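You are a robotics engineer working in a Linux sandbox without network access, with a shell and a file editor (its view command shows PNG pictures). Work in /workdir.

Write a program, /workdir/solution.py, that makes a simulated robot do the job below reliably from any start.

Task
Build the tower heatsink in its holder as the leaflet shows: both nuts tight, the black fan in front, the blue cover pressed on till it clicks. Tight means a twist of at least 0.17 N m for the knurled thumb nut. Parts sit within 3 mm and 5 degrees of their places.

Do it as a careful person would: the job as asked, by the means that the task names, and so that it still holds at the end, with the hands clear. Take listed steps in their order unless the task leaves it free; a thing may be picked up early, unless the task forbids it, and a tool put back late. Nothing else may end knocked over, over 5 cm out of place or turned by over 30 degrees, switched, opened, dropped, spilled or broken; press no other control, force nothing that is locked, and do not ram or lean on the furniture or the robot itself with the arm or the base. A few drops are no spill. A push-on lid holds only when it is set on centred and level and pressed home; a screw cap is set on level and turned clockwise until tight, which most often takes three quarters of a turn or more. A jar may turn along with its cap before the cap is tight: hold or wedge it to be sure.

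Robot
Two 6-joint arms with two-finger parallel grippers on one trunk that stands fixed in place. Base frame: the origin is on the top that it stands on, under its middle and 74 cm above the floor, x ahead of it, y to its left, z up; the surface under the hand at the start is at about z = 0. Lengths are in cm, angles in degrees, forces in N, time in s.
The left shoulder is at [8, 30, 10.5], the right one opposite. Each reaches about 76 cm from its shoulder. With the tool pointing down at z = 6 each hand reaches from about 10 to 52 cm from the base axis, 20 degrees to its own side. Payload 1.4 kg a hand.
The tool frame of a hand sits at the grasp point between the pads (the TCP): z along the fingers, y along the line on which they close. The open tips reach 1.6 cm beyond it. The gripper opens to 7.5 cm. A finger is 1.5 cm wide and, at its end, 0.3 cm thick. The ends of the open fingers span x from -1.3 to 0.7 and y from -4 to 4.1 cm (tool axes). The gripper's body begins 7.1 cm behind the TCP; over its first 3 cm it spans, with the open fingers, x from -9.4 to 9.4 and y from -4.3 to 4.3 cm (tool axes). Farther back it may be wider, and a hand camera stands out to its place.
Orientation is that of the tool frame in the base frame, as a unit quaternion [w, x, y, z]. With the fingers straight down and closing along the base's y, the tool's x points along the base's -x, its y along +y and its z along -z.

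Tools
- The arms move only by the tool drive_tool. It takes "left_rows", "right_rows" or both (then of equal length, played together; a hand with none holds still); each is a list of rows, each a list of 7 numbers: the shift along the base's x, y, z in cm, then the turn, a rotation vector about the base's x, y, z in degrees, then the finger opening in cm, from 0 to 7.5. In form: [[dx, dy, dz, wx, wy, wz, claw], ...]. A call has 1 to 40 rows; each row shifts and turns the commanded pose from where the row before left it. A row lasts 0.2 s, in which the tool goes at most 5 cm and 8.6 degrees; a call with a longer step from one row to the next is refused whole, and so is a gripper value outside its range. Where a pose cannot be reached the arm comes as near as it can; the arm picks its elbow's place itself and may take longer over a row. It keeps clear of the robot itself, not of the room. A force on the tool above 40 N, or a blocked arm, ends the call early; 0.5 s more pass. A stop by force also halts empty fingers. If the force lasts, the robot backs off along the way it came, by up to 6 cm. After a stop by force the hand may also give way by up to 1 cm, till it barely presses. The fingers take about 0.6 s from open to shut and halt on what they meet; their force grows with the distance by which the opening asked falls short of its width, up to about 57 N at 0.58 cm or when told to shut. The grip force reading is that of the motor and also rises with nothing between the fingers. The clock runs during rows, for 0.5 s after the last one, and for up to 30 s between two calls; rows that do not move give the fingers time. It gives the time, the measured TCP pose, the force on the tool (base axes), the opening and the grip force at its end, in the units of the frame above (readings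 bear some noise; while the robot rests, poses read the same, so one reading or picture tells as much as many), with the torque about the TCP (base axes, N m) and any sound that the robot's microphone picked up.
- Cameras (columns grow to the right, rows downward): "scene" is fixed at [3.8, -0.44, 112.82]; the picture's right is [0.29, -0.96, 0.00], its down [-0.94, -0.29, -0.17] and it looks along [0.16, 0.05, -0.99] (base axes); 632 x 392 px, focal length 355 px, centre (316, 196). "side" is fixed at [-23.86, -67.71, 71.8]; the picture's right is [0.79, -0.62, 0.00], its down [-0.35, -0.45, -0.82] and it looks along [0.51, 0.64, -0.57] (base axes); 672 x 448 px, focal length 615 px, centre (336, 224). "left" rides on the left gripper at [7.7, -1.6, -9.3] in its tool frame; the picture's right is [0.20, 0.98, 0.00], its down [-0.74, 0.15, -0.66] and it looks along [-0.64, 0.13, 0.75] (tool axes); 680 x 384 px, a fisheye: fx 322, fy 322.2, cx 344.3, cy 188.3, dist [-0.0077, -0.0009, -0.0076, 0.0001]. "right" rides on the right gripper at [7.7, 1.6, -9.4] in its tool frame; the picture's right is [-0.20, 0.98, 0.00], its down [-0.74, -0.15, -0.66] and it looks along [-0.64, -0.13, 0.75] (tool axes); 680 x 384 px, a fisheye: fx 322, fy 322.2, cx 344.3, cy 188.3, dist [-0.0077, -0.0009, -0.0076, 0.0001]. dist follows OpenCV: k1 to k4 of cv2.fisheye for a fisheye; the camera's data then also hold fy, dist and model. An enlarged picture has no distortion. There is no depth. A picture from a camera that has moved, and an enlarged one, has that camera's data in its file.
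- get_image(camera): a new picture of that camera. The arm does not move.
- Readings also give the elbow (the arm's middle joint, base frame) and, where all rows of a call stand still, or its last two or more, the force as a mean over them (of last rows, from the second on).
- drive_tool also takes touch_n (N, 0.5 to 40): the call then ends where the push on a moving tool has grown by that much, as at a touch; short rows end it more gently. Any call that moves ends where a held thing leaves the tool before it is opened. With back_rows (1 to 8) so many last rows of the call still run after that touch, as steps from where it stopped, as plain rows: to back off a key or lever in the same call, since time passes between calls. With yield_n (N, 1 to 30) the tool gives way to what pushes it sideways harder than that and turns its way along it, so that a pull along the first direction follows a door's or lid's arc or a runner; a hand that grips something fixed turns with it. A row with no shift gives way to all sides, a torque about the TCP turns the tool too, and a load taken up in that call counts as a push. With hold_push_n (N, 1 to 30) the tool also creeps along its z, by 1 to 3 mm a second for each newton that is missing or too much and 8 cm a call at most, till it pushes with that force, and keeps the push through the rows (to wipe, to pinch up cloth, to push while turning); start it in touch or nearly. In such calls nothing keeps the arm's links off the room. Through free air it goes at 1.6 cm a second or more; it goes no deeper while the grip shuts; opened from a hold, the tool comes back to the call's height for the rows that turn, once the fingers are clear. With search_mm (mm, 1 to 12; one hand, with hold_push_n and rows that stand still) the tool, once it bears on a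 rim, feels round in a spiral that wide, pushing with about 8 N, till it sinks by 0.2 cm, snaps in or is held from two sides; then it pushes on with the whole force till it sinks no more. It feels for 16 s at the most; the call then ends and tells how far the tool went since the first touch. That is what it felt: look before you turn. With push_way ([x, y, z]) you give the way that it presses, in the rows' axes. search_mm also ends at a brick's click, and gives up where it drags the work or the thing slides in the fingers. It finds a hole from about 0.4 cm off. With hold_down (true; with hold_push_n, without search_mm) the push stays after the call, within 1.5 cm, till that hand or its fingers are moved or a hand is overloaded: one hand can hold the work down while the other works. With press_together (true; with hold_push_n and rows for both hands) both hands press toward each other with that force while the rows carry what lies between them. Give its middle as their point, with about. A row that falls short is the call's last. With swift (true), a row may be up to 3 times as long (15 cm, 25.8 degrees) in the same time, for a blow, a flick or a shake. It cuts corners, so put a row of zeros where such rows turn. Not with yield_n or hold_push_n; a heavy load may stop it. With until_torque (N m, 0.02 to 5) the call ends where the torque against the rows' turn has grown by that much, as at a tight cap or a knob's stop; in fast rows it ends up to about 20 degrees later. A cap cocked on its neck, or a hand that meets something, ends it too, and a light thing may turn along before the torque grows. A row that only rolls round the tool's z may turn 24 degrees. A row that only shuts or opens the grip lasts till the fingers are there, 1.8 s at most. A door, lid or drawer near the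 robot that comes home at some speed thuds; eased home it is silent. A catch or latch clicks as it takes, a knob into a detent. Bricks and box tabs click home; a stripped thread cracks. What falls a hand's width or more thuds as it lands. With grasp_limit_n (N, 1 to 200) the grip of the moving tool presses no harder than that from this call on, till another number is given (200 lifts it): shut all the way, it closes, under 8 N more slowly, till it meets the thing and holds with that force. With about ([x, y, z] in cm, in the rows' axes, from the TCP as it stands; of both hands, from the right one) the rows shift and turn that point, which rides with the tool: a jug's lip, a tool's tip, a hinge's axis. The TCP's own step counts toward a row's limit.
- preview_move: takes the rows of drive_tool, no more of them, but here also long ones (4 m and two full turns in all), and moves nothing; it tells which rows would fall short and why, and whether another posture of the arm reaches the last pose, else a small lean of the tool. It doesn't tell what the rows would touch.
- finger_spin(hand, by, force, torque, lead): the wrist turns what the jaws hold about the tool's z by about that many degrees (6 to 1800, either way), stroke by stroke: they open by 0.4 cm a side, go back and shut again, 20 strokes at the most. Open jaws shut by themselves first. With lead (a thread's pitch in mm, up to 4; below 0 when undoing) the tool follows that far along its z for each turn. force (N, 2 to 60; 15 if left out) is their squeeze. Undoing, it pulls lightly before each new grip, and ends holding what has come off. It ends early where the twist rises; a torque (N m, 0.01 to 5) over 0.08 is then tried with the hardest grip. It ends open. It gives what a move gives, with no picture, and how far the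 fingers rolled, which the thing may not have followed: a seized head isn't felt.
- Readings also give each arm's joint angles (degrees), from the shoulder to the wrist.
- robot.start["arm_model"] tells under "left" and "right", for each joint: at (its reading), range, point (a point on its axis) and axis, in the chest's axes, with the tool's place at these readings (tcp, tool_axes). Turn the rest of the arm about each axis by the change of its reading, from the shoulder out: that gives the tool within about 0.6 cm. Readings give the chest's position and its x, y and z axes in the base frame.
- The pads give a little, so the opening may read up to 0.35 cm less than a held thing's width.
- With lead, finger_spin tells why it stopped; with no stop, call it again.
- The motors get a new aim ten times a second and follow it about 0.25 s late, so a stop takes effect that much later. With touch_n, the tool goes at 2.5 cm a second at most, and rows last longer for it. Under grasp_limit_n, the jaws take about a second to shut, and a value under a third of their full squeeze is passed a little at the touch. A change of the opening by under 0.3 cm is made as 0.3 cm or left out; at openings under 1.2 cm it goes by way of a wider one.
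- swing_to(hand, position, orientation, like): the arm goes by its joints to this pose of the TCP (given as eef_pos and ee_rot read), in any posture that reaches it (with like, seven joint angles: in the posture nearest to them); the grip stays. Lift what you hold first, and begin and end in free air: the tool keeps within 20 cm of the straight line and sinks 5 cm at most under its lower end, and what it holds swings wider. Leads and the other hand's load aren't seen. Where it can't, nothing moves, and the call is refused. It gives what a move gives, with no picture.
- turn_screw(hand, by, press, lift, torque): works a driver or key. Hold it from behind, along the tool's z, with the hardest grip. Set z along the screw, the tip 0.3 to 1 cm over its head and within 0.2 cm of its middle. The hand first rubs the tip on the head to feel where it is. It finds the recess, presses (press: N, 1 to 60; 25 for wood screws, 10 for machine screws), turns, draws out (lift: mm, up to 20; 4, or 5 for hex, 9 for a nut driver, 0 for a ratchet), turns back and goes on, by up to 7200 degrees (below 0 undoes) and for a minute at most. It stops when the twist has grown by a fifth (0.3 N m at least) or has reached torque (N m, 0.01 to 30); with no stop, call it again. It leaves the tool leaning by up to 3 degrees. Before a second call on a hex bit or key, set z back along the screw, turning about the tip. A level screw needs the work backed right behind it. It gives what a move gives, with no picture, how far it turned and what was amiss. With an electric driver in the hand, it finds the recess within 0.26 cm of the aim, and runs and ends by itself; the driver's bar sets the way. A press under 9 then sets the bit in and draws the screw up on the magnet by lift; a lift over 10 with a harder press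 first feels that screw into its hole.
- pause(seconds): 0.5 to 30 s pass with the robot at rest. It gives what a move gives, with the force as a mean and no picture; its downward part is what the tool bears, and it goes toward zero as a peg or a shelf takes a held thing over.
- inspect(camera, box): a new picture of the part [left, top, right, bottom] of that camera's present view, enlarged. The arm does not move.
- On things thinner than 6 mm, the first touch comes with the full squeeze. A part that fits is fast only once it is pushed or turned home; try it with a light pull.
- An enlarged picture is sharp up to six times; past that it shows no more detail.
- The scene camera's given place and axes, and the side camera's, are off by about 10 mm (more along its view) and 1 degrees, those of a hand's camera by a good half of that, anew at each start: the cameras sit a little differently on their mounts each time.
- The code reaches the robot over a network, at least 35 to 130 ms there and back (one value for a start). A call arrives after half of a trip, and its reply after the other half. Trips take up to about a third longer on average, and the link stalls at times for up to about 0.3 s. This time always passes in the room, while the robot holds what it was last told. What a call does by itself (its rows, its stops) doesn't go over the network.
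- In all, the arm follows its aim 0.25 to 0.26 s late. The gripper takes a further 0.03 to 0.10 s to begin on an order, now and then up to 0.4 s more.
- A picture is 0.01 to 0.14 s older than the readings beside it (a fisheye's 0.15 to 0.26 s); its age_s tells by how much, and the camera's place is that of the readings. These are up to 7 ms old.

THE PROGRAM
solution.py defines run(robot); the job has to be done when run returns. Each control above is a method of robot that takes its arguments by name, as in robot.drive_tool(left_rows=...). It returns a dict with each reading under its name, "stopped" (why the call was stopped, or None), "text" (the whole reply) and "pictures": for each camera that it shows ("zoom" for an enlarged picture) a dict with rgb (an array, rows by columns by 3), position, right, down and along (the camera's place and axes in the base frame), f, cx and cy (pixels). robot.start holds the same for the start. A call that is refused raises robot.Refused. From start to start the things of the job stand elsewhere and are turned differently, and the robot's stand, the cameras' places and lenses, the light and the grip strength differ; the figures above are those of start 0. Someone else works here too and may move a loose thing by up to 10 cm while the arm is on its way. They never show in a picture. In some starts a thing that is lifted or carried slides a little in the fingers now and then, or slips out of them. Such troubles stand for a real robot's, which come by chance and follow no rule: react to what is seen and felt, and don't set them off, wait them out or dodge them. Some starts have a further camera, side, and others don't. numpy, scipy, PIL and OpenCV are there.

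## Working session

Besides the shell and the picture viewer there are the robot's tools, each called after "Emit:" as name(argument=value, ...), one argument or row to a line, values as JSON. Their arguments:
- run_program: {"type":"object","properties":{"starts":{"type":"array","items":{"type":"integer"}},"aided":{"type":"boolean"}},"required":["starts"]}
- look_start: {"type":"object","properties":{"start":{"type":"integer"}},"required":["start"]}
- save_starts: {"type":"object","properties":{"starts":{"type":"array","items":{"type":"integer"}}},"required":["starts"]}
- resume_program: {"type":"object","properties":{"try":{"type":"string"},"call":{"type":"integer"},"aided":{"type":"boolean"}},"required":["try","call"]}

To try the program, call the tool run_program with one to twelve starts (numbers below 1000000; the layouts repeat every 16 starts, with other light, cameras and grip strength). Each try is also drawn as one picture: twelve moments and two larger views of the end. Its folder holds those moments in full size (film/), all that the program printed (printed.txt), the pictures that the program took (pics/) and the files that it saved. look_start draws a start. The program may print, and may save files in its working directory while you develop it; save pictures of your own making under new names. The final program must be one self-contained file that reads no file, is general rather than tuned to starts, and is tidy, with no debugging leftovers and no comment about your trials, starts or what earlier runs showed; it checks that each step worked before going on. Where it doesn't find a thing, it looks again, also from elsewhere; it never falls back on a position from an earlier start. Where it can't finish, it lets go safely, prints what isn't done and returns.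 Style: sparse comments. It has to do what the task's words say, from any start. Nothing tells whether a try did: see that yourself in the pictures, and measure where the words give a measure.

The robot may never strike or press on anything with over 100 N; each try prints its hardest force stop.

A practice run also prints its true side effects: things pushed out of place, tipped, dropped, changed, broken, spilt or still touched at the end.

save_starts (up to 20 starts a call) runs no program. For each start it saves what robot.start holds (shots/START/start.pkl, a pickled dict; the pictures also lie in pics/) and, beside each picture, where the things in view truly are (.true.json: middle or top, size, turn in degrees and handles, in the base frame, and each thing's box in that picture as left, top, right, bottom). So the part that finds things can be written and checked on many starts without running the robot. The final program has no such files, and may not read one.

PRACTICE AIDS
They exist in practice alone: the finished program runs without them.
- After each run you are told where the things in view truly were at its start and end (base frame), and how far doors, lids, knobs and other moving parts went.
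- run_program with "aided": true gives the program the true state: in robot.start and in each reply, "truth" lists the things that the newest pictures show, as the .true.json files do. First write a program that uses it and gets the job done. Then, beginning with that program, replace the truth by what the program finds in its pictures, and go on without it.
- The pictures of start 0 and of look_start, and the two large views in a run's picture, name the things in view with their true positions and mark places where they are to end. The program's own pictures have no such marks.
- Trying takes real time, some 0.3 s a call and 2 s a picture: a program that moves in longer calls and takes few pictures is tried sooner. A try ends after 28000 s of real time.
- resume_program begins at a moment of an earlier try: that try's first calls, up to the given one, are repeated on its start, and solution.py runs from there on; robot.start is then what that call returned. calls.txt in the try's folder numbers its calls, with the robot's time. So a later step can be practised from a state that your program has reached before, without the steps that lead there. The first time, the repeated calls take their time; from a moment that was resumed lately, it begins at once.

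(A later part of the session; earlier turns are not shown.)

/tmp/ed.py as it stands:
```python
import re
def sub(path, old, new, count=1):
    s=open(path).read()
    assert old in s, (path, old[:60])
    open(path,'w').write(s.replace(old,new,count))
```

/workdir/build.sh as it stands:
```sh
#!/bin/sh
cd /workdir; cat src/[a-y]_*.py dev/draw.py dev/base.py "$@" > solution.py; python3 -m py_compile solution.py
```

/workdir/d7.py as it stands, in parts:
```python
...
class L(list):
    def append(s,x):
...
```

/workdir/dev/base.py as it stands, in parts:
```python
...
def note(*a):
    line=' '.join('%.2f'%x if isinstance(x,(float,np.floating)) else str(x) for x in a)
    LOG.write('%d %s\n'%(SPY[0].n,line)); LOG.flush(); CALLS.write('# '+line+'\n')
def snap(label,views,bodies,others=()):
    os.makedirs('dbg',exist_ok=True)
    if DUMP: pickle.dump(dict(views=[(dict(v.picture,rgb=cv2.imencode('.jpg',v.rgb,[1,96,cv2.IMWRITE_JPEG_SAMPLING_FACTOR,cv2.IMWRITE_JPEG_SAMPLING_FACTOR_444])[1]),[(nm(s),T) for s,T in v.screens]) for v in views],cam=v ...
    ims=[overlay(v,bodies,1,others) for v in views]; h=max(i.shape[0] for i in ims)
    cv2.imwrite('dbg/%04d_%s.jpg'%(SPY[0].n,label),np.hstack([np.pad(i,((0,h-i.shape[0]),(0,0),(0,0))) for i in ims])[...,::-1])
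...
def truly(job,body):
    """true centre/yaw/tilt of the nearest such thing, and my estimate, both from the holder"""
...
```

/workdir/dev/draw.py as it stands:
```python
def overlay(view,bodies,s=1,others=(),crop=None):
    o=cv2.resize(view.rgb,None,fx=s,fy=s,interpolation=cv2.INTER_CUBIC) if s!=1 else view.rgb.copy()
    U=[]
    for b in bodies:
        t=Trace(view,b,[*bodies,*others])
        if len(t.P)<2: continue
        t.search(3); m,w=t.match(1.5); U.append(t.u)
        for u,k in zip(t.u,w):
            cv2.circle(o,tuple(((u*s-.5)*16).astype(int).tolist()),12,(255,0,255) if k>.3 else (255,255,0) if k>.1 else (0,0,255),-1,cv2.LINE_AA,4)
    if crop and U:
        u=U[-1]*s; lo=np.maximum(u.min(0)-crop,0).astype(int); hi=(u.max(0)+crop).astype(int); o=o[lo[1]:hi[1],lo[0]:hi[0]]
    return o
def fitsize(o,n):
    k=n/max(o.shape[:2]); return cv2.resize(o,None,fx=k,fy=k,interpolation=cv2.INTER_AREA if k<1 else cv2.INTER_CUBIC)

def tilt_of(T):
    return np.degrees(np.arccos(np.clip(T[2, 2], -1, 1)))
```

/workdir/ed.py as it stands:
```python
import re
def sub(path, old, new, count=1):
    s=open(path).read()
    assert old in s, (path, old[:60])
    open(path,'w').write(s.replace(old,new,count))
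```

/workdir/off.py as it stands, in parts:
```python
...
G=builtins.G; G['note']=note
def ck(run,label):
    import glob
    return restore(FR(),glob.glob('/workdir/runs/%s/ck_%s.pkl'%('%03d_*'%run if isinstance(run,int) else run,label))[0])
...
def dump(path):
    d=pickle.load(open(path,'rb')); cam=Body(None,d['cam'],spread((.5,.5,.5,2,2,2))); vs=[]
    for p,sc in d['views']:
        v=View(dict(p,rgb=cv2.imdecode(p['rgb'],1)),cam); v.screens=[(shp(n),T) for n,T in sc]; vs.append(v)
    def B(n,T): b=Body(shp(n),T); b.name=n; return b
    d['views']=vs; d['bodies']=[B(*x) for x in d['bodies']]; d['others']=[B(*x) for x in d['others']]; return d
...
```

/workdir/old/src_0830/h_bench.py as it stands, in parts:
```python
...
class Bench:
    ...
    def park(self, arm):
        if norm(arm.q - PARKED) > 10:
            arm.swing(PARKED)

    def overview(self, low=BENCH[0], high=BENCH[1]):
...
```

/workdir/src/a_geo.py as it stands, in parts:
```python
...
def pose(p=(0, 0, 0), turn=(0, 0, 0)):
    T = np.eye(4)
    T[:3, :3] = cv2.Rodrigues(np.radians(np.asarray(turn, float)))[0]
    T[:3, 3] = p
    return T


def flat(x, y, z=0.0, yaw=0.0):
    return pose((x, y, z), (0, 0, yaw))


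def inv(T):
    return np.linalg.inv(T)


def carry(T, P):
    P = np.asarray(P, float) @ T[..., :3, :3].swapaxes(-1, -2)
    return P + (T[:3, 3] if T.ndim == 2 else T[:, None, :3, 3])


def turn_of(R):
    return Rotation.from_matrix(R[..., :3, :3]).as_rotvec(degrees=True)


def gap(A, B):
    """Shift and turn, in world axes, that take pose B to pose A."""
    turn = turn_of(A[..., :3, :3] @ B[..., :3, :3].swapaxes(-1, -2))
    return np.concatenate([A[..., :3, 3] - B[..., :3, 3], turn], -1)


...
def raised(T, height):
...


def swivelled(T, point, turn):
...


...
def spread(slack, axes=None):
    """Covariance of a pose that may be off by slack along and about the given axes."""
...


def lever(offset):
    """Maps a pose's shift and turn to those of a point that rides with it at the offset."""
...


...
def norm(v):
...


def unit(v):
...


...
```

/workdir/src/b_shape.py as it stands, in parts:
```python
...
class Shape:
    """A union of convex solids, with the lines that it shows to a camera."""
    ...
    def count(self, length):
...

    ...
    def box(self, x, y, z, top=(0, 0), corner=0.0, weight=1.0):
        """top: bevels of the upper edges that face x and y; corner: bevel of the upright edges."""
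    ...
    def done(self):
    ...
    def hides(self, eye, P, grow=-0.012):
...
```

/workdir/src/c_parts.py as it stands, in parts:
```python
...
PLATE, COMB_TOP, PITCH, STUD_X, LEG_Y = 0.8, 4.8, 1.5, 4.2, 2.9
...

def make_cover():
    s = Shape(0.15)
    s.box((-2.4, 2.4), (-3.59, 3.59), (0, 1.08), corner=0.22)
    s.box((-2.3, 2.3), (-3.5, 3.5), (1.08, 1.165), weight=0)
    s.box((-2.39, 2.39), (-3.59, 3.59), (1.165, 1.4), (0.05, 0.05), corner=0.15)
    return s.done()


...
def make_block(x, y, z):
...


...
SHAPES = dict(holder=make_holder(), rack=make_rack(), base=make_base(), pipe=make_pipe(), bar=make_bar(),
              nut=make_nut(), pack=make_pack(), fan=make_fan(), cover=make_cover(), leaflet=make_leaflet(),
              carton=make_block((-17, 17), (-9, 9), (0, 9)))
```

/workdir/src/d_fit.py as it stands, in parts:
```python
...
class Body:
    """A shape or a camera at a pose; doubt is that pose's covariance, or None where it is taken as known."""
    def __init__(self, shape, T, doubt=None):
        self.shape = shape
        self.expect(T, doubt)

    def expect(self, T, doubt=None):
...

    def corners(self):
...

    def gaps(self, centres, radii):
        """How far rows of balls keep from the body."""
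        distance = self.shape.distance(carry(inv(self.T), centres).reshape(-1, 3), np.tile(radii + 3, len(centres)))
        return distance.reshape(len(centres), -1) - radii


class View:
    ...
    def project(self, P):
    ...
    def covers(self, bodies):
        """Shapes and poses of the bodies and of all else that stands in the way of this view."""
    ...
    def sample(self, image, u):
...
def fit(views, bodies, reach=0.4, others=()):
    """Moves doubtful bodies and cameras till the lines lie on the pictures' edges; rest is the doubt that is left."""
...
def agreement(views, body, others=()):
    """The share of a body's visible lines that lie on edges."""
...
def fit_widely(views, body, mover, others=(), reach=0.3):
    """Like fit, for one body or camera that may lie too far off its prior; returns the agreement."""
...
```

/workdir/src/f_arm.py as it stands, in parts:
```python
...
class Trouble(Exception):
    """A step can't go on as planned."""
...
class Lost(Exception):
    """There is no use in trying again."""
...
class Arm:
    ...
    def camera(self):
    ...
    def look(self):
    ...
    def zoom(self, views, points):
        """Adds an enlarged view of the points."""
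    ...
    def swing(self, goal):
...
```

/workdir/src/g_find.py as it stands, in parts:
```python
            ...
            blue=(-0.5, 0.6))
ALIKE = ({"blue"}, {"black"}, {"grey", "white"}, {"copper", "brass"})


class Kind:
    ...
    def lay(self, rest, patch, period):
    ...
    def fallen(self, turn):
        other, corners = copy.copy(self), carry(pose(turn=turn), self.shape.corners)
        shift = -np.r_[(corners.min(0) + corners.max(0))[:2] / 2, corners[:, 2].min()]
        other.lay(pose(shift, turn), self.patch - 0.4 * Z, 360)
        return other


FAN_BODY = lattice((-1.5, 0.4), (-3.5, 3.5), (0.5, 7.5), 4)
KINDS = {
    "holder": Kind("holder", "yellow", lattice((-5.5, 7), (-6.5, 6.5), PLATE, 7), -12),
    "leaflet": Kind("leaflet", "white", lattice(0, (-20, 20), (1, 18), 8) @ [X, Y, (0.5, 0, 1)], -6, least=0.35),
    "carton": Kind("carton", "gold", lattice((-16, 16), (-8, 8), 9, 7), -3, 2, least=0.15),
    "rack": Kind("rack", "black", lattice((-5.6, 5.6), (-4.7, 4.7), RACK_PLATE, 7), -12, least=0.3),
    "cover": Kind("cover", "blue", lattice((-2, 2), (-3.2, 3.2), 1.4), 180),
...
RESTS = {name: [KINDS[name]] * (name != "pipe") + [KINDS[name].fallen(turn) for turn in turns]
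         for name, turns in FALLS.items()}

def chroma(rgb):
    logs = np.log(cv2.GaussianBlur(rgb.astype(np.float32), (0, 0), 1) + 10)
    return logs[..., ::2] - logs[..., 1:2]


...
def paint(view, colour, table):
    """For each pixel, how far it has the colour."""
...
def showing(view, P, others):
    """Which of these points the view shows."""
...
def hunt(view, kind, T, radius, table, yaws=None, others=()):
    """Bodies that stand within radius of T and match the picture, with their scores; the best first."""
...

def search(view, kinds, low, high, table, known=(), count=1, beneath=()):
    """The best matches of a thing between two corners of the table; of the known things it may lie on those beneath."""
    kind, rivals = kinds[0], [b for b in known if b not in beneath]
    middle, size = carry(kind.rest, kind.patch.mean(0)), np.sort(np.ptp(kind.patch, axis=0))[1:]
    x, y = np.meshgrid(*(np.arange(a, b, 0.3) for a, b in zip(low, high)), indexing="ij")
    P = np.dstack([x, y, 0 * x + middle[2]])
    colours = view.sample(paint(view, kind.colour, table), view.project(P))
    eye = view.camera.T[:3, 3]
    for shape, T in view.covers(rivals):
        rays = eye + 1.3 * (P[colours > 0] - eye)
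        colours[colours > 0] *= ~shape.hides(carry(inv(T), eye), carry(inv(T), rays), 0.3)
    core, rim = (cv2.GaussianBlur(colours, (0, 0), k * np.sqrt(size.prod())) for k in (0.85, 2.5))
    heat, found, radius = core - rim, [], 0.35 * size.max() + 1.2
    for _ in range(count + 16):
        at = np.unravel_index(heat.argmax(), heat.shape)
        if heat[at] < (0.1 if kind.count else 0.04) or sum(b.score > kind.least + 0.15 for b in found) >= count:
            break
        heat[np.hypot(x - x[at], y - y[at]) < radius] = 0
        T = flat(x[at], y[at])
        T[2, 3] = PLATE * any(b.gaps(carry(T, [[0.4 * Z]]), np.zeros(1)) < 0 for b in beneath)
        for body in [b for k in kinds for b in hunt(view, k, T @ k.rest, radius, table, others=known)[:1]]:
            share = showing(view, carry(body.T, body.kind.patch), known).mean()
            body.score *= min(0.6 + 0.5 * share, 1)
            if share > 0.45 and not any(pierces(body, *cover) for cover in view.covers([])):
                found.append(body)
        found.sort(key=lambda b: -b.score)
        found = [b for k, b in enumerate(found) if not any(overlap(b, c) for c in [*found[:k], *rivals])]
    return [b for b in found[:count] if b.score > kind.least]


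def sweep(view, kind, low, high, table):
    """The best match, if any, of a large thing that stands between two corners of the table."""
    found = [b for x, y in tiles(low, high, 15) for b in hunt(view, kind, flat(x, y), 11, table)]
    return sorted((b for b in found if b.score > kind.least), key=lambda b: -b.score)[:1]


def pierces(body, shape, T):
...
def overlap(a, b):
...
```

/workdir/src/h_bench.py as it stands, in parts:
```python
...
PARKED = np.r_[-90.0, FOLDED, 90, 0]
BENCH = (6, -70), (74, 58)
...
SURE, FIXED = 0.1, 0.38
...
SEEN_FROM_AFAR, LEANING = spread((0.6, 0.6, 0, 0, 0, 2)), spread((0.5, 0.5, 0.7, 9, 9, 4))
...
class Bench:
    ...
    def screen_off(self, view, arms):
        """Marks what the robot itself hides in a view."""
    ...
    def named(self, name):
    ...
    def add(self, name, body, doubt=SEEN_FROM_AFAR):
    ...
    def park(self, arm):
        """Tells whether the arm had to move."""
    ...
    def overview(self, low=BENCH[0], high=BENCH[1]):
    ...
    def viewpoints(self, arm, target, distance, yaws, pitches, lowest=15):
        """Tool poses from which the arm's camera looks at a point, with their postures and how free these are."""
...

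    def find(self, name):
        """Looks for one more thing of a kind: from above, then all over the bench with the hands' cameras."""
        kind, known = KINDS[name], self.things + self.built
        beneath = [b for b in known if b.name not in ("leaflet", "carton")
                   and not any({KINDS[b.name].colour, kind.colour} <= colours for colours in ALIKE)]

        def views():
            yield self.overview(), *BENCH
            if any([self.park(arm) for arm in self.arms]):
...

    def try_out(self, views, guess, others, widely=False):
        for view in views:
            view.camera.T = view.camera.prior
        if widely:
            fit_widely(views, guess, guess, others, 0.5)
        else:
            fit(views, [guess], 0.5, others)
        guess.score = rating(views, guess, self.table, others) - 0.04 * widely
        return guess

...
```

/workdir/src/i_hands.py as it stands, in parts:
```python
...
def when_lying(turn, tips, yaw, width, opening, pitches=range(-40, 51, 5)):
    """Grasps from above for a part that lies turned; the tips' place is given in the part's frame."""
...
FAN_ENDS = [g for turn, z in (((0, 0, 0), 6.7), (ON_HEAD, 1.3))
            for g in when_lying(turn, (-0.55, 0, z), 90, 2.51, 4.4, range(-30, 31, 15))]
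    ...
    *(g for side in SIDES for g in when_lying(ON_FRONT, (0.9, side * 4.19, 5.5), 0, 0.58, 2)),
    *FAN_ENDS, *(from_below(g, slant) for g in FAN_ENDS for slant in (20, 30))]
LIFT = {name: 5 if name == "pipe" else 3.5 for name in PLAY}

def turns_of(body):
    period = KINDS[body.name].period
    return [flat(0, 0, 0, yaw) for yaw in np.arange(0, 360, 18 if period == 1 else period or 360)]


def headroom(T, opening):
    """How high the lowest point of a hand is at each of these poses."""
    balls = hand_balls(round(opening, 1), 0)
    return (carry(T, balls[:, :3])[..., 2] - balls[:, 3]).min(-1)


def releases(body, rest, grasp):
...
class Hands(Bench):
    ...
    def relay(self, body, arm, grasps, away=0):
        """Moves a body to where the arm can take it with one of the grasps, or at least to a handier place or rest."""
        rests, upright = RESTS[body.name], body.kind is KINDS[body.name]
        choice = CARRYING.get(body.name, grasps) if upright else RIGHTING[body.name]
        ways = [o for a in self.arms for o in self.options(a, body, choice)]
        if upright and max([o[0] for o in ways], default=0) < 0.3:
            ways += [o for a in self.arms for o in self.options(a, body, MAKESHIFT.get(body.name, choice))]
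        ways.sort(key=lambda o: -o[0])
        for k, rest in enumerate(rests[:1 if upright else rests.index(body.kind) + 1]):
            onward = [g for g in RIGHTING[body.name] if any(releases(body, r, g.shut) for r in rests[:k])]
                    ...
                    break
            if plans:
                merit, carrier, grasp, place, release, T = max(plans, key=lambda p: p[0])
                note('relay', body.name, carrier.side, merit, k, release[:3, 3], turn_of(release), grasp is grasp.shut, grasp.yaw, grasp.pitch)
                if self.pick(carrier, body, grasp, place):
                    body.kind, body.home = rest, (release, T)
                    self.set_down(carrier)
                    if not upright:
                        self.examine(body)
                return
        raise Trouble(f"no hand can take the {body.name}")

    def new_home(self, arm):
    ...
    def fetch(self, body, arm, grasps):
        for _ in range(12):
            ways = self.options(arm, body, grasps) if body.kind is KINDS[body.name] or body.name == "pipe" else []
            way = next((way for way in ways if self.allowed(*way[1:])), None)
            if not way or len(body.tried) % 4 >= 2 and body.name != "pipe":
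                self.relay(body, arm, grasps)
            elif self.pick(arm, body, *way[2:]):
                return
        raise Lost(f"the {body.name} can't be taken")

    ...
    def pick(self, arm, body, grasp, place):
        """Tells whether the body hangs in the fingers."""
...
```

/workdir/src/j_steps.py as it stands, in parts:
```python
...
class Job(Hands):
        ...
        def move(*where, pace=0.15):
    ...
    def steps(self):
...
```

```bash
cd /workdir; cp -r src old/src_064; cat > /tmp/e.py <<'EOF'
exec(open('/workdir/ed.py').read())
sub('src/c_parts.py','''def make_cover():''','''def make_lugs():
    """The two small lugs that tell a fan's top from its bottom."""
    s = Shape(0.1)
    for i in SIDES:
        s.box((0.7, 1.82), (i * 3.74, i * 4.45), (8, 8.25))
    s.done()
    s.lines = s.lines[s.lines[:, 2] > 8.05]
    return s


def make_cover():''')
sub('src/c_parts.py','''              carton=make_block((-17, 17), (-9, 9), (0, 9)))''','''              carton=make_block((-17, 17), (-9, 9), (0, 9)), lugs=make_lugs())''')
sub('src/g_find.py','''        other.lay(pose(shift, turn), self.patch - 0.4 * Z, 360)
        return other
''','''        other.lay(pose(shift, turn), self.patch - 0.4 * Z, 360)
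        return other

    def propped(self):
        """The ways in which the thing can lean on something."""
        face, a, b = np.eye(3)[np.argsort(self.shape.high - self.shape.low)]
        ups = [side * np.cos(angle) * face + np.sin(angle) * edge
               for side in SIDES for edge in (a, b, unit(a + b)) for angle in np.radians([22, 45, 67])]
        return [self.fallen(np.degrees(np.arccos(up[2])) * unit(np.cross(up, Z))) for up in ups]
''')
sub('src/g_find.py','''def chroma(rgb):''','''def turns_of(body):
    period = KINDS[body.name].period
    return [flat(0, 0, 0, yaw) for yaw in np.arange(0, 360, 18 if period == 1 else period or 360)]


def nearest_rest(body):
    ups = (body.T @ turns_of(body))[:, 2, :3]
    return max(RESTS[body.name], key=lambda kind: (ups @ kind.rest[2, :3]).max() - 0.2 * (kind is KINDS[body.name]))


def chroma(rgb):''')
sub('src/i_hands.py','''def turns_of(body):
    period = KINDS[body.name].period
    return [flat(0, 0, 0, yaw) for yaw in np.arange(0, 360, 18 if period == 1 else period or 360)]


''','')
s=open('src/g_find.py').read()
a=s.index('def search('); b=s.index('def sweep(')
s=s[:a]+'''def closely(views, body, others):
    """For each enlarged view by itself, how well it agrees with a body that may give a little."""
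    shares = []
    for view in map(copy.copy, views):
        view.camera, trial = Body(None, view.camera.T), Body(body.shape, body.T, body.round_middle(NEAR))
        shares.append(fit_widely([view], trial, trial, others))
        if body.shape is SHAPES["fan"]:
            shares[-1] += 0.12 * agreement([view], Body(SHAPES["lugs"], trial.T), [trial, *others])
    return shares


def turned_fans(fan):
    """The four poses in which a fan's frame fills the same place."""
    twins = [Body(fan.shape, fan.T @ swivelled(np.eye(4), 3.98 * Z, angle * X)) for angle in range(0, 360, 90)]
    return [Body(fan.shape, raised(twin.T, fan.floor() - twin.floor())) for twin in twins]


def blots(view, kind, low, high, table, rivals):
    """Places between two corners of the table that show a thing's colour, the plainest first."""
    middle, size = carry(kind.rest, kind.patch.mean(0)), np.sort(np.ptp(kind.patch, axis=0))[1:]
    x, y = np.meshgrid(*(np.arange(a, b, 0.3) for a, b in zip(low, high)), indexing="ij")
    P = np.dstack([x, y, 0 * x + middle[2]])
    colours = view.sample(paint(view, kind.colour, table), view.project(P))
    eye = view.camera.T[:3, 3]
    for shape, T in view.covers(rivals):
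        rays = eye + 1.3 * (P[colours > 0] - eye)
        colours[colours > 0] *= ~shape.hides(carry(inv(T), eye), carry(inv(T), rays), 0.3)
    core, rim = (cv2.GaussianBlur(colours, (0, 0), k * np.sqrt(size.prod())) for k in (0.85, 2.5))
    heat, radius = core - rim, 0.35 * size.max() + 1.2
    while heat.max() > (0.1 if kind.count else 0.04):
        at = np.unravel_index(heat.argmax(), heat.shape)
        heat[np.hypot(x - x[at], y - y[at]) < radius] = 0
        yield flat(x[at], y[at]), radius


def search(view, kinds, low, high, table, known=(), count=1, beneath=()):
    """The best matches of a thing between two corners of the table; of the known things it may lie on those beneath."""
    kind, rivals, found = kinds[0], [b for b in known if b not in beneath], []
    for T, radius in itertools.islice(blots(view, kind, low, high, table, rivals), count + 16):
        T[2, 3] = PLATE * any(b.gaps(carry(T, [[0.4 * Z]]), np.zeros(1)) < 0 for b in beneath)
        for body in [b for k in kinds for b in hunt(view, k, T @ k.rest, radius, table, others=known)[:1]]:
            share = showing(view, carry(body.T, body.kind.patch), known).mean()
            body.score *= min(0.6 + 0.5 * share, 1)
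            if share > 0.45 and not any(pierces(body, *cover) for cover in view.covers([])):
                found.append(body)
        found.sort(key=lambda b: -b.score)
        found = [b for k, b in enumerate(found) if not any(overlap(b, c) for c in [*found[:k], *rivals])]
        if sum(b.score > kind.least + 0.15 for b in found) >= count:
            break
    return [b for b in found[:count] if b.score > kind.least]


'''+s[b:]
s=s.replace('''ALIKE = ({"blue"}, {"black"}, {"grey", "white"}, {"copper", "brass"})
''','''ALIKE = ({"blue"}, {"black"}, {"grey", "white"}, {"copper", "brass"})
NEAR = spread((0.3, 0.3, 0.3, 1.5, 1.5, 1.5))
''')
open('src/g_find.py','w').write(s)
sub('src/d_fit.py','''    def gaps(self, centres, radii):''','''    def floor(self):
        return carry(self.T, self.shape.corners)[:, 2].min()

    def round_middle(self, doubt):
        """The pose's covariance for a doubt that holds at the body's middle."""
        A = lever(self.T[:3, 3] - self.middle())
        return A @ doubt @ A.T

    def gaps(self, centres, radii):''')
sub('src/d_fit.py','''        self.shape = shape
        self.expect(T, doubt)''','''        self.shape, self.score = shape, 0.0
        self.expect(T, doubt)''')
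s=open('src/h_bench.py').read()
a=s.index('    def find(self, name):'); b=s.index('    def try_out(')
s=s[:a]+'''    def find(self, name, shunned=()):
        """Looks for one more thing of a kind: from above, then all over the bench with the hands' cameras."""
        kind, known = KINDS[name], [*self.things, *self.built, *shunned]
        beneath = [b for b in known if b.name not in ("leaflet", "carton")
                   and not any({KINDS[b.name].colour, kind.colour} <= colours for colours in ALIKE)]

        def views():
            yield self.overview(), *BENCH
            for arm in self.arms:
                self.park(arm)
            yield self.overview(), *BENCH
            for arm, rows in ((self.right, (-35, -15)), (self.left, (25, 5))):
                for point in [np.array([x, y, 0]) for y in rows for x in (52, 33, 14)]:
                    q = self.viewpoints(arm, point, 30, range(-45, 46, 15), range(-20, 41, 10))[1]
                    if len(q):
                        self.park(arm.other)
                        arm.swing(q[norm(q - q.mean(0)).argmin()])
                        yield self.screen_off(arm.look()[0], [arm.other]), point[:2] - 16, point[:2] + 16

        doubted = []
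        for k, (view, low, high) in enumerate(views()):
            passed = len(doubted)
            for _ in range(3):
                others = known + doubted[passed:]
                found = search(view, RESTS[name], low, high, self.table, others, 1, beneath)
                if k == 1 and not found and not any(b.score > kind.least + SURE for b in doubted):
                    # A part that leans on something may be known by its colour alone.
                    places = blots(view, kind, low, high, self.table, [b for b in others if b not in beneath])
                    found = [Body(kind.shape, T) for T, _ in itertools.islice(places, 1)]
                note('find', name, *[(b.score, b.T[:2, 3]) for b in found])
                if not found:
                    break
                self.examine(self.add(name, found[0]))
                if found[0].score > kind.least + 2 * SURE:
                    return found[0]
                doubted.append(self.things.pop())
            if k and any(b.score > kind.least + SURE for b in doubted):
                break
        if not any(b.score > kind.least - SURE for b in doubted):
            raise Lost(f"the {name} is nowhere to be seen")
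        return self.add(name, max(doubted, key=lambda b: b.score))

    def find_again(self, body, elsewhere=False):
        self.things.remove(body)
        found = self.find(body.name, [body] * elsewhere)
        self.things[self.things.index(found)] = body
        vars(body).update(vars(found), tried=body.tried)

    def around(self, body, reach=22):
        return [b for b in self.things + self.built if b is not body and norm(b.T[:3, 3] - body.T[:3, 3]) < reach]

    def look_round(self, body):
        """Wide and enlarged views of a part from two sides, if a hand's camera gets near it."""
        views, enlarged = [], []
        for far in (22, 30, 38):
            arm, T, q = max(((a, *self.viewpoints(a, body.middle(), far, range(-90, 91, 15), range(-30, far + 9, 10)))
                             for a in self.arms), key=lambda v: len(v[1]))
            if len(q) > 1:
                eyes = (T @ arm.mount)[:, :3, 3]
                first = eyes[:, 2].argmax()
                self.park(arm.other)
                for k in (first, abs(norm(eyes - eyes[first]) - 16).argmin()):
                    arm.swing(q[k])
                    shots = arm.look()
                    arm.zoom(shots, body.corners())
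                    views, enlarged = views + shots[:1], enlarged + shots[1:]
                views[0].camera.doubt = None
                break
        return views, enlarged

    def guesses(self, views, body, kinds, others):
        """Poses, with their scores, that a part may have near where it is thought to lie."""
        place, found = flat(*body.middle()[:2], body.floor() * (body.floor() < 1)), []
        radius = 1.5 + 0.2 * norm(body.shape.high - body.shape.low)
        for kind in kinds:
            yaws = range(0, max(kind.period, 1), 90) if kind in RESTS[body.name] else [0]
            for best in hunt(views[0], kind, place @ kind.rest, radius, self.table, None, others)[:2]:
                for yaw in yaws:
                    guess = copy.copy(best)
                    guess.expect(swivelled(best.T, best.middle(), yaw * Z), kind.doubt)
                    found += [self.try_out(views, guess, others)]
        found.sort(key=lambda b: -b.score)
        leaders = [b for k, b in enumerate(found) if k < 2 or all(b.kind is not c.kind for c in found[:k])]
        for guess in map(copy.copy, leaders[:6]):
            guess.expect(guess.T, guess.round_middle(LEANING))
            found += [self.try_out(views, guess, others, widely=True)]
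        return found

    def examine(self, body):
        """Looks closely at how a part lies that may have fallen over or may lean on something."""
        (views, enlarged), others, found = self.look_round(body), self.around(body), []

        @functools.cache
        def shares(guess):
            for view in views:
                view.camera.T = view.camera.prior
            fit(views + enlarged, [guess], 0.3, others)
            return closely(enlarged, guess, others)

        if not views:
            return
        for kinds in (RESTS[body.name], KINDS[body.name].propped()):
            found += self.guesses(views, body, kinds, others)
            body.score = max((b.score for b in found), default=0)
            note('examine', body.name, *['%d:%.2f' % (tilt_of(b.T), b.score) for b in sorted(found, key=lambda b: -b.score)[:8]])
            if body.score > 0.35:
                best = max((b for b in found if b.score > body.score - 0.1), key=lambda b: b.score + np.mean(shares(b)))
                body.score = min(body.score, max(shares(best)) + 0.25)
                note('fine', best.score, shares(best), tilt_of(best.T))
            if body.score > KINDS[body.name].least + 2 * SURE or body.name == "nut":
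                break
        if body.score > 0.35:
            twins = turned_fans(best) if "fan" in body.name else [best]
            body.expect(max(twins, key=lambda b: np.mean(shares(b))).T, SEEN_FROM_AFAR)
            body.kind = nearest_rest(body)
            note('chosen', RESTS[body.name].index(body.kind), turn_of(body.T), [np.mean(shares(b)).round(2) for b in twins], truly(self, body))
        snap('examine', views + enlarged, [body], others)

'''+s[b:]
open('src/h_bench.py','w').write(s)
sub('src/i_hands.py','''    *FAN_ENDS, *(from_below''','''    *(g for side in SIDES for g in when_lying((90 * side, 0, 0), (0, 3 * side, 4), 90, 3.61, 5.4, range(-30, 31, 15))),
    *FAN_ENDS, *(from_below''')
sub('src/i_hands.py','''                        self.examine(body)
                return
        raise Trouble(f"no hand can take the {body.name}")
''','''                        self.examine(body)
                return True
        return False
''')
sub('src/i_hands.py','''        """Moves a body to where the arm can take it with one of the grasps, or at least to a handier place or rest."""''',
'''        """Tries to move a body to where the arm can take it, or to a handier place or rest; tells if there is a way."""''')
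sub('src/i_hands.py','''            if not way or len(body.tried) % 4 >= 2 and body.name != "pipe":
                self.relay(body, arm, grasps)
            elif self.pick(arm, body, *way[2:]):
                return
''','''            if way and (len(body.tried) % 4 < 2 or body.name == "pipe"):
                if self.pick(arm, body, *way[2:]):
                    return
            elif not self.relay(body, arm, grasps):
                body.tried.append(bool(way))
                note('TROUBLE no hand can take', body.name, bool(way))
                if body.tried.count(False) > 3:
                    break
                if not way:
                    self.find_again(body, elsewhere=body.tried.count(False) == 3)
''')
EOF
python3 /tmp/e.py; grep -n "def done" -A25 src/b_shape.py; grep -n "def park" -A8 src/h_bench.py; grep -n "self.park(" src/*.py | wc -l
```

```text
87:    def done(self):
88-        self.lines = np.vstack(self.lines + [np.zeros((0, 13))])
89-        self.rods = np.vstack(self.rods + [np.zeros((0, 9))])
90-        self.planes = np.vstack(self.solids)
91-        self.starts = np.cumsum([0] + [len(s) for s in self.solids[:-1]])
92-        self.corners = np.vstack(self.corners)
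93-        self.low, self.high = self.corners.min(0), self.corners.max(0)
94-        self.frame = np.array(list(itertools.product(*zip(self.low, self.high))))
95-        skin = np.vstack([self.corners, self.lines[:, :3], self.rods[:, :3]])
96-        self.skin = skin[np.unique(np.floor(skin / 0.9), axis=0, return_index=True)[1]]
97-        return self
98-
99-    def edges(self, eye):
100-        """Points, tangents and weights of all lines; those turned away from the eye weigh nothing."""
101-        L = self.lines
102-        ray = unit(eye - L[:, :3])
103-        f1, f2 = (ray * L[:, 6:9]).sum(1), (ray * L[:, 9:12]).sum(1)
104-        bend = (L[:, 6:9] * L[:, 9:12]).sum(1)
105-        front = np.minimum(f1, f2)
106-        crease = self.creases * ((bend < 0.5) & (front > 0))
107-        weight = np.where(f1 * f2 < 0, 1.0, np.where(bend > 0.99, front > 0.15, crease))
108-        points, tangents, weights = [L[:, :3]], [L[:, 3:6]], [weight * L[:, 12]]
109-        centre, axis, r, slope, w = self.rods[:, :3], self.rods[:, 3:6], *self.rods[:, 6:].T
110-        ray = eye - centre
111-        height = (ray * axis).sum(1)
112-        ray = ray - height[:, None] * axis
55:    def park(self, arm):
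56-        """Tells whether the arm had to move."""
57-        out = norm(arm.q - PARKED) > 10
58-        if out:
59-            arm.swing(PARKED)
60-        return out
61-
62-    def overview(self, low=BENCH[0], high=BENCH[1]):
63-        wide = View(self.robot.get_image(camera="scene")["pictures"]["scene"])
6
```

```bash
cd /workdir; cat > /tmp/e.py <<'EOF'
exec(open('/workdir/ed.py').read())
sub('src/h_bench.py','''        """Tells whether the arm had to move."""
        out = norm(arm.q - PARKED) > 10
        if out:
            arm.swing(PARKED)
        return out
''','''        if norm(arm.q - PARKED) > 10:
            arm.swing(PARKED)
''')
EOF
python3 /tmp/e.py; cat vt.py | head -20; cat dev/r.py; cat > ex.py <<'EOF'
exec(open('/workdir/off.py').read())
import sys,time
from multiprocessing import Pool
def one(a):
    f='/workdir/runs/%s/dbg/%s_examine.pkl'%tuple(a.split('/')); d=dump(f); vs=d['views']; c0=vs[0].camera; b=d['bodies'][0]
    c1=Body(None,c0.T@inv(vs[0].told)@vs[1].told,spread((.3,.3,.3,.7,.7,.7))); vs[1].camera=vs[3].camera=c1; c0.doubt=None
    j=ck(a.split('/')[0],'step00') if glob.glob('/workdir/runs/%s/ck_step00.pkl'%a.split('/')[0]) else ck('064_start62','step00')
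    n=int(a.split('/')[1]); L=[l for l in open(os.path.dirname(f)+'/../log.txt') if l.startswith('%d examine'%n)]
    if b.name=='fan': b.name='black fan' if 'black' in L[0] else 'white fan'
    b.kind=KINDS[b.name]; j.look_round=lambda body:(vs[:2],vs[2:]); j.around=lambda body:d['others']
    out=[]; G['note']=lambda *a:out.append(' '.join('%.2f'%x if isinstance(x,(float,np.floating)) else str(np.round(x,2)) if isinstance(x,list) else str(x) for x in a)); G['snap']=lambda *a:0
    T0=b.T.copy(); t=time.time(); j.examine(b)
    return '%s %.0fs score %.2f moved %s\n   '%(a,time.time()-t,b.score,gap(b.T,T0).round(1))+'\n   '.join(out)
if __name__=='__main__':
    with Pool(2) as p:
        for r in p.imap(one,sys.argv[1:]): print(r,flush=True)
EOF
OMP_NUM_THREADS=1 python3 ex.py 064_start61/0080 064_start64/0639 064_start64/0756 063_start56/0697 064_start65/0055 059_start49/0236 059_start6/0944 062_start58/0232
```

```text
import glob,sys,time
from tools import *
for f in sorted(glob.glob('/workdir/src/[a-y]_*.py')): exec(compile(open(f).read(),f,'exec'))
np.set_printoptions(precision=2,suppress=True,linewidth=200)
exec(open('/workdir/dev/draw.py').read())
class Fake:
    def __init__(s,st): s.start=load(st)
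exec(open('/workdir/dev/drop.py').read().split('def run')[0].split('Arm.drive=drive; Hands.take=take')[1])
def run(robot):
    j=restore(robot,'/workdir/runs/%s/ck_%s.pkl'%CK)
    for a in j.arms: a.take_in(robot.start); a.aim=a.q; a.claw=a.opening
    GO(j)
    for arm in j.arms[::-1]: j.clear_away(arm)
064_start61/0080 21s score 0.54 moved [  0.    0.1  -0.3 -31.2   6.2  -0. ]
   examine bar 94:0.35 179:0.34 179:0.34 179:0.33 179:0.33 90:0.33 89:0.32 0:0.32
   examine bar 127:0.57 111:0.50 134:0.40 64:0.37 113:0.36 67:0.36 157:0.35 94:0.35
   fine 0.57 [0.22 0.29] 135.01
   chosen 2 [135.21   1.95  -7.45] [0.26] 
064_start64/0639 62s score 0.57 moved [  1.2  -7.8  -1.1  -0.6 -24.4 178.3]
   examine black fan 97:0.57 97:0.57 89:0.39 89:0.37 90:0.36 89:0.35 89:0.35 90:0.32
   fine 0.57 [0.52 0.41] 97.57
   examine black fan 97:0.57 97:0.57 82:0.54 68:0.40 89:0.39 81:0.38 96:0.37 89:0.37
   fine 0.54 [0.62 0.44] 82.35
   chosen 2 [-69.96  58.72  78.43] [0.53 0.36 0.37 0.35] 
064_start64/0756 38s score 0.55 moved [  -3.9   -6.9   -0.    -0.4    0.1 -179.9]
   examine black fan 90:0.55 90:0.55 90:0.54 89:0.54 91:0.52 91:0.52 90:0.45 89:0.44
   fine 0.54 [0.57 0.49] 90.00
   examine black fan 89:0.55 90:0.55 89:0.54 89:0.54 90:0.52 90:0.52 90:0.45 89:0.44
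   fine 0.54 [0.57 0.49] 90.00
   chosen 1 [-90.25 -52.84 -90.25] [0.53 0.23 0.44 0.24] 
063_start56/0697 59s score 0.66 moved [  3.7  -7.1  -0.   -0.   -0.4 180. ]
   examine white fan 89:0.66 89:0.66 89:0.65 89:0.65 89:0.64 89:0.63 89:0.45 89:0.44
   fine 0.65 [0.71 0.68] 90.00
   examine white fan 89:0.66 89:0.66 89:0.65 89:0.65 90:0.64 90:0.63 89:0.61 90:0.54
   fine 0.65 [0.71 0.68] 90.00
   chosen 1 [-48.54 -80.19 -48.54] [0.69 0.32 0.59 0.31] 
064_start65/0055 41s score 0.57 moved [ 0.  0.  0. -0.  0. -0.]
   examine black fan 0:0.57 179:0.53 0:0.52 179:0.49 179:0.47 0:0.45 0:0.44 179:0.43
   fine 0.57 [0.45 0.48] 0.00
   examine black fan 0:0.57 179:0.53 0:0.52 179:0.49 179:0.47 1:0.46 0:0.45 0:0.44
   fine 0.57 [0.45 0.48] 0.00
   chosen 0 [  0.     0.   175.88] [0.47 0.22 0.42 0.22] 
059_start49/0236 19s score 0.62 moved [ 0.2 -0.1 -0.3 -0.4 17.3  0.2]
   examine bar 179:0.62 179:0.62 179:0.53 179:0.53 90:0.35 90:0.24 179:0.17 179:0.17
   fine 0.62 [0.32 0.41] 180.00
   examine bar 179:0.62 179:0.62 21:0.56 179:0.53 179:0.53 158:0.53 158:0.51 135:0.50
   fine 0.62 [0.32 0.41] 180.00
   chosen 2 [-127.48  127.08    0.  ] [0.37] 
059_start6/0944 15s score 0.72 moved [   0.3   -0.4   -0.6   76.9    3.1 -162.7]
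   examine cover 155:0.72 155:0.71 33:0.70 119:0.69 179:0.65 179:0.65 0:0.63 179:0.61
   fine 0.72 [0.55 0.38] 154.71
   chosen 3 [-174.76   -1.94  -39.18] [0.46] 
062_start58/0232 22s score 0.54 moved [-0.  -0.  -0.1 -0.  -0.6  0.1]
   examine bar 1:0.54 176:0.43 179:0.42 179:0.42 179:0.42 180:0.42 176:0.41 90:0.34
   fine 0.54 [0.39 0.43] 3.73
   examine bar 154:0.54 3:0.54 170:0.51 45:0.47 134:0.45 47:0.45 176:0.43 179:0.42
   fine 0.54 [0.39 0.43] 3.73
   chosen 0 [ 1.05  4.   89.43] [0.41] 
```

```bash
cd /workdir; cat > /tmp/g.py <<'EOF'
CK=('064_start62','step12')
def GO(j):
    j.find_again(j.named('black fan')[0])
    for name,step in list(j.steps())[13:]:
        try: step()
        except (Lost,Trouble) as e: note('GAVE UP',e); print('GAVE UP',e); break
EOF
./build.sh dev/r.py /tmp/g.py; sed -n 730,740p runs/064_start62/calls.txt | cut -c1-200; cat runs/064_start62/calls.txt | head -3; grep -n "CHECK" runs/064_start62/log.txt | tail -3
```

```text
730 1504.6 s drive_tool
731 1507.2 s drive_tool
732 1508.5 s drive_tool
733 1510.5 s drive_tool
734 1510.5 s get_image
735 1513.6 s drive_tool
736 1515.0 s drive_tool
737 1516.9 s drive_tool
738 1517.0 s get_image
739 1517.0 s inspect
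740 1517.1 s inspect
1 2.0 s drive_tool
2 5.8 s drive_tool
3 7.7 s drive_tool
426:702 CHECKPOINT held12 t=1442 real=1588 cpu=231 rss=410
439:723 CHECKPOINT step12 t=1487 real=1671 cpu=238 rss=410
447:734 CHECKPOINT held13 t=1510 real=1688 cpu=243 rss=410
```

Emit:
resume_program(
  try="064_start62",
  call=737,
)

```text
start 62: the program ran to its end; ended at 2048 s after 114 calls; force stops 0; side effects: none; picture: runs/065_start62/film.png
truly, at the start (base frame, cm): copper base block middle [10.6, 10.9, 1.6], turned 82.0 degrees; looped heat pipe middle [35.6, 23.5, 7.0], turned -90.0 degrees; looped heat pipe middle [39.4, 23.5, 7.0], turned -90.0 degrees; looped heat pipe middle [43.4, 23.5, 7.0], turned -90.0 degrees; clamp bar middle [22.7, 29.9, 0.9], turned 95.0 degrees; fin pack middle [12.2, -2.3, 1.0], turned 16.0 degrees; fin pack middle [26.5, -38.0, 1.0], turned -55.0 degrees; fin pack middle [23.2, -22.2, 1.0], turned 150.0 degrees; fin pack middle [48.1, -31.7, 1.0], turned -26.0 degrees; slide-on fan middle [33.9, -23.3, 4.2], turned -112.0 degrees; slide-on fan middle [35.9, -35.9, 4.2], turned -81.0 degrees; knurled thumb nut middle [32.3, 13.4, 0.7], turned -128.0 degrees; knurled thumb nut middle [19.9, 11.1, 0.7], turned -101.0 degrees; top cover middle [39.6, 11.5, 0.7], turned -100.0 degrees; carton middle [43.0, 48.5, 4.5], turned 0.0 degrees; carton middle [43.0, -54.5, 4.5], turned 0.0 degrees
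truly, at the end (base frame, cm): copper base block middle [32.0, -5.5, 2.4], turned 89.0 degrees; looped heat pipe middle [33.5, -5.5, 7.6], turned -90.0 degrees; looped heat pipe middle [32.0, -5.5, 7.6], turned -90.0 degrees; looped heat pipe middle [30.5, -5.5, 7.6], turned -90.0 degrees; clamp bar middle [32.1, -5.5, 3.1], turned 90.0 degrees; fin pack middle [32.0, -5.5, 7.8], turned 90.0 degrees; fin pack middle [32.0, -5.5, 11.8], turned 90.0 degrees; fin pack middle [32.0, -5.5, 5.8], turned -90.0 degrees; fin pack middle [32.0, -5.5, 9.8], turned 90.0 degrees; slide-on fan middle [44.9, -23.2, 4.1], turned -50.0 degrees; slide-on fan middle [35.3, -5.5, 8.9], turned 90.0 degrees; knurled thumb nut middle [27.8, -5.4, 3.7], turned 81.0 degrees; knurled thumb nut middle [36.2, -5.6, 3.7], turned 78.0 degrees; top cover middle [39.6, 11.5, 0.7], turned -100.0 degrees; carton middle [43.0, 48.5, 4.5], turned 0.0 degrees; carton middle [43.0, -54.5, 4.5], turned 0.0 degrees
GAVE UP the black fan is nowhere to be seen
```

```bash
cd /workdir; cat runs/065_start62/log.txt | cut -c1-200; ls runs/065_start62/dbg; cat vw.py | head -30
```

```text
730 find black fan
738 find black fan (0.0, array([ 42.3, -22. ]))
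744 examine black fan 179:0.34 95:0.32 89:0.31 89:0.31 89:0.31 88:0.30 90:0.30 90:0.30
744 examine black fan 50:0.65 50:0.65 89:0.60 45:0.53 90:0.49 90:0.44 89:0.40 67:0.37
744 fine 0.65 [np.float64(0.6053256057669365), np.float64(0.7155050077531315)] 50.47
744 chosen 2 [-18.3   48.12  37.95] [np.float64(0.66), np.float64(0.46), np.float64(0.56), np.float64(0.45)] 
744 TROUBLE no hand can take black fan False
751 find black fan
759 find black fan (0.0, array([ 42.3, -22. ]))
765 examine black fan 89:0.31 89:0.31 95:0.31 90:0.30 89:0.30 91:0.29 93:0.29 179:0.29
765 examine black fan 50:0.66 50:0.66 50:0.66 89:0.61 45:0.53 45:0.53 89:0.49 91:0.46
765 fine 0.66 [np.float64(0.6226402160305203), np.float64(0.7201370297409643)] 50.47
765 chosen 2 [-18.21  48.16  37.98] [np.float64(0.67), np.float64(0.45), np.float64(0.56), np.float64(0.44)] 
765 TROUBLE no hand can take black fan False
772 find black fan
780 find black fan (0.0, array([ 42.3, -22. ]))
786 examine black fan 90:0.33 92:0.33 90:0.32 94:0.31 90:0.31 89:0.31 89:0.30 89:0.29
786 examine black fan 50:0.66 50:0.66 50:0.66 89:0.62 45:0.53 45:0.53 89:0.50 60:0.38
786 fine 0.66 [np.float64(0.6317471817593244), np.float64(0.7229741422821038)] 50.56
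786 chosen 2 [-18.22  48.25  37.91] [np.float64(0.68), np.float64(0.44), np.float64(0.57), np.float64(0.43)] 
786 TROUBLE no hand can take black fan False
793 find black fan
801 find black fan (0.0, array([ 24.6, -49.9]))
807 examine black fan 0:0.00 0:0.00 0:0.00 0:0.00 0:0.00 0:0.00 0:0.00 0:0.00
807 examine black fan 89:0.02 49:0.00 0:0.00 0:0.00 0:0.00 0:0.00 0:0.00 0:0.00
807 find black fan (0.0, array([ 8.4, 23.3]))
813 examine black fan 24:0.31 0:0.30 180:0.29 0:0.29 175:0.29 180:0.26 89:0.25 89:0.25
813 examine black fan 89:0.32 24:0.31 89:0.30 0:0.30 180:0.29 0:0.29 88:0.29 175:0.29
813 find black fan (0.0, array([31.5, -5.2]))
819 examine black fan 89:0.07 0:0.07 89:0.06 180:0.05 94:0.03 0:0.00 0:0.00 0:0.00
819 examine black fan 65:0.29 60:0.28 22:0.25 68:0.12 90:0.08 65:0.07 89:0.07 0:0.07
821 find black fan
823 find black fan
825 find black fan
827 find black fan
830 find black fan
832 find black fan
834 find black fan
836 find black fan
836 GAVE UP the black fan is nowhere to be seen
0744_examine.jpg
0744_examine.pkl
0765_examine.jpg
0765_examine.pkl
0786_examine.jpg
0786_examine.pkl
0807_examine.jpg
0807_examine.pkl
0813_examine.jpg
0813_examine.pkl
0819_examine.jpg
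0819_examine.pkl
import sys,glob,cv2,numpy as np
R=sorted(glob.glob('/workdir/runs/*'))[-1]
args=sys.argv[1:]
if args[0].startswith("r="): R=sorted(glob.glob("/workdir/runs/%s*"%args.pop(0)[2:]))[0]
W=1300
if args[0].startswith('w='): W=int(args.pop(0)[2:])
ims=[cv2.imread(sorted(glob.glob(R+'/dbg/*'+a+'*jpg') or glob.glob(R+'/pics/*'+a+'*png') or glob.glob(R+'/'+a))[0]) for a in args]
rows=[];row=[]
for i in ims:
    if row and sum(k.shape[1] for k in row)+i.shape[1]>1400: rows.append(row); row=[]
    row.append(i)
rows.append(row)
rows=[np.hstack([np.pad(i,((0,max(k.shape[0] for k in r)-i.shape[0]),(0,0),(0,0))) for i in r]) for r in rows]
w=max(r.shape[1] for r in rows); o=np.vstack([np.pad(r,((0,0),(0,w-r.shape[1]),(0,0))) for r in rows])
k=min(1,W/w); cv2.imwrite('/workdir/v/a.png',cv2.resize(o,None,fx=k,fy=k,interpolation=cv2.INTER_AREA))
```

```bash
cd /workdir; python3 vw.py r=065 0744_; python3 - <<'EOF'
import cv2
i=cv2.imread('/workdir/runs/065_start62/dbg/0744_examine.jpg'); print(i.shape)
import numpy as np
a=i[:384,:1360]; b=i[:,1360:]; b=cv2.resize(b,None,fx=1360/b.shape[1],fy=1360/b.shape[1],interpolation=cv2.INTER_AREA)
cv2.imwrite('/workdir/v/a.png',np.vstack([a,b]))
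EOF
```

```text
(680, 2720, 3)
```

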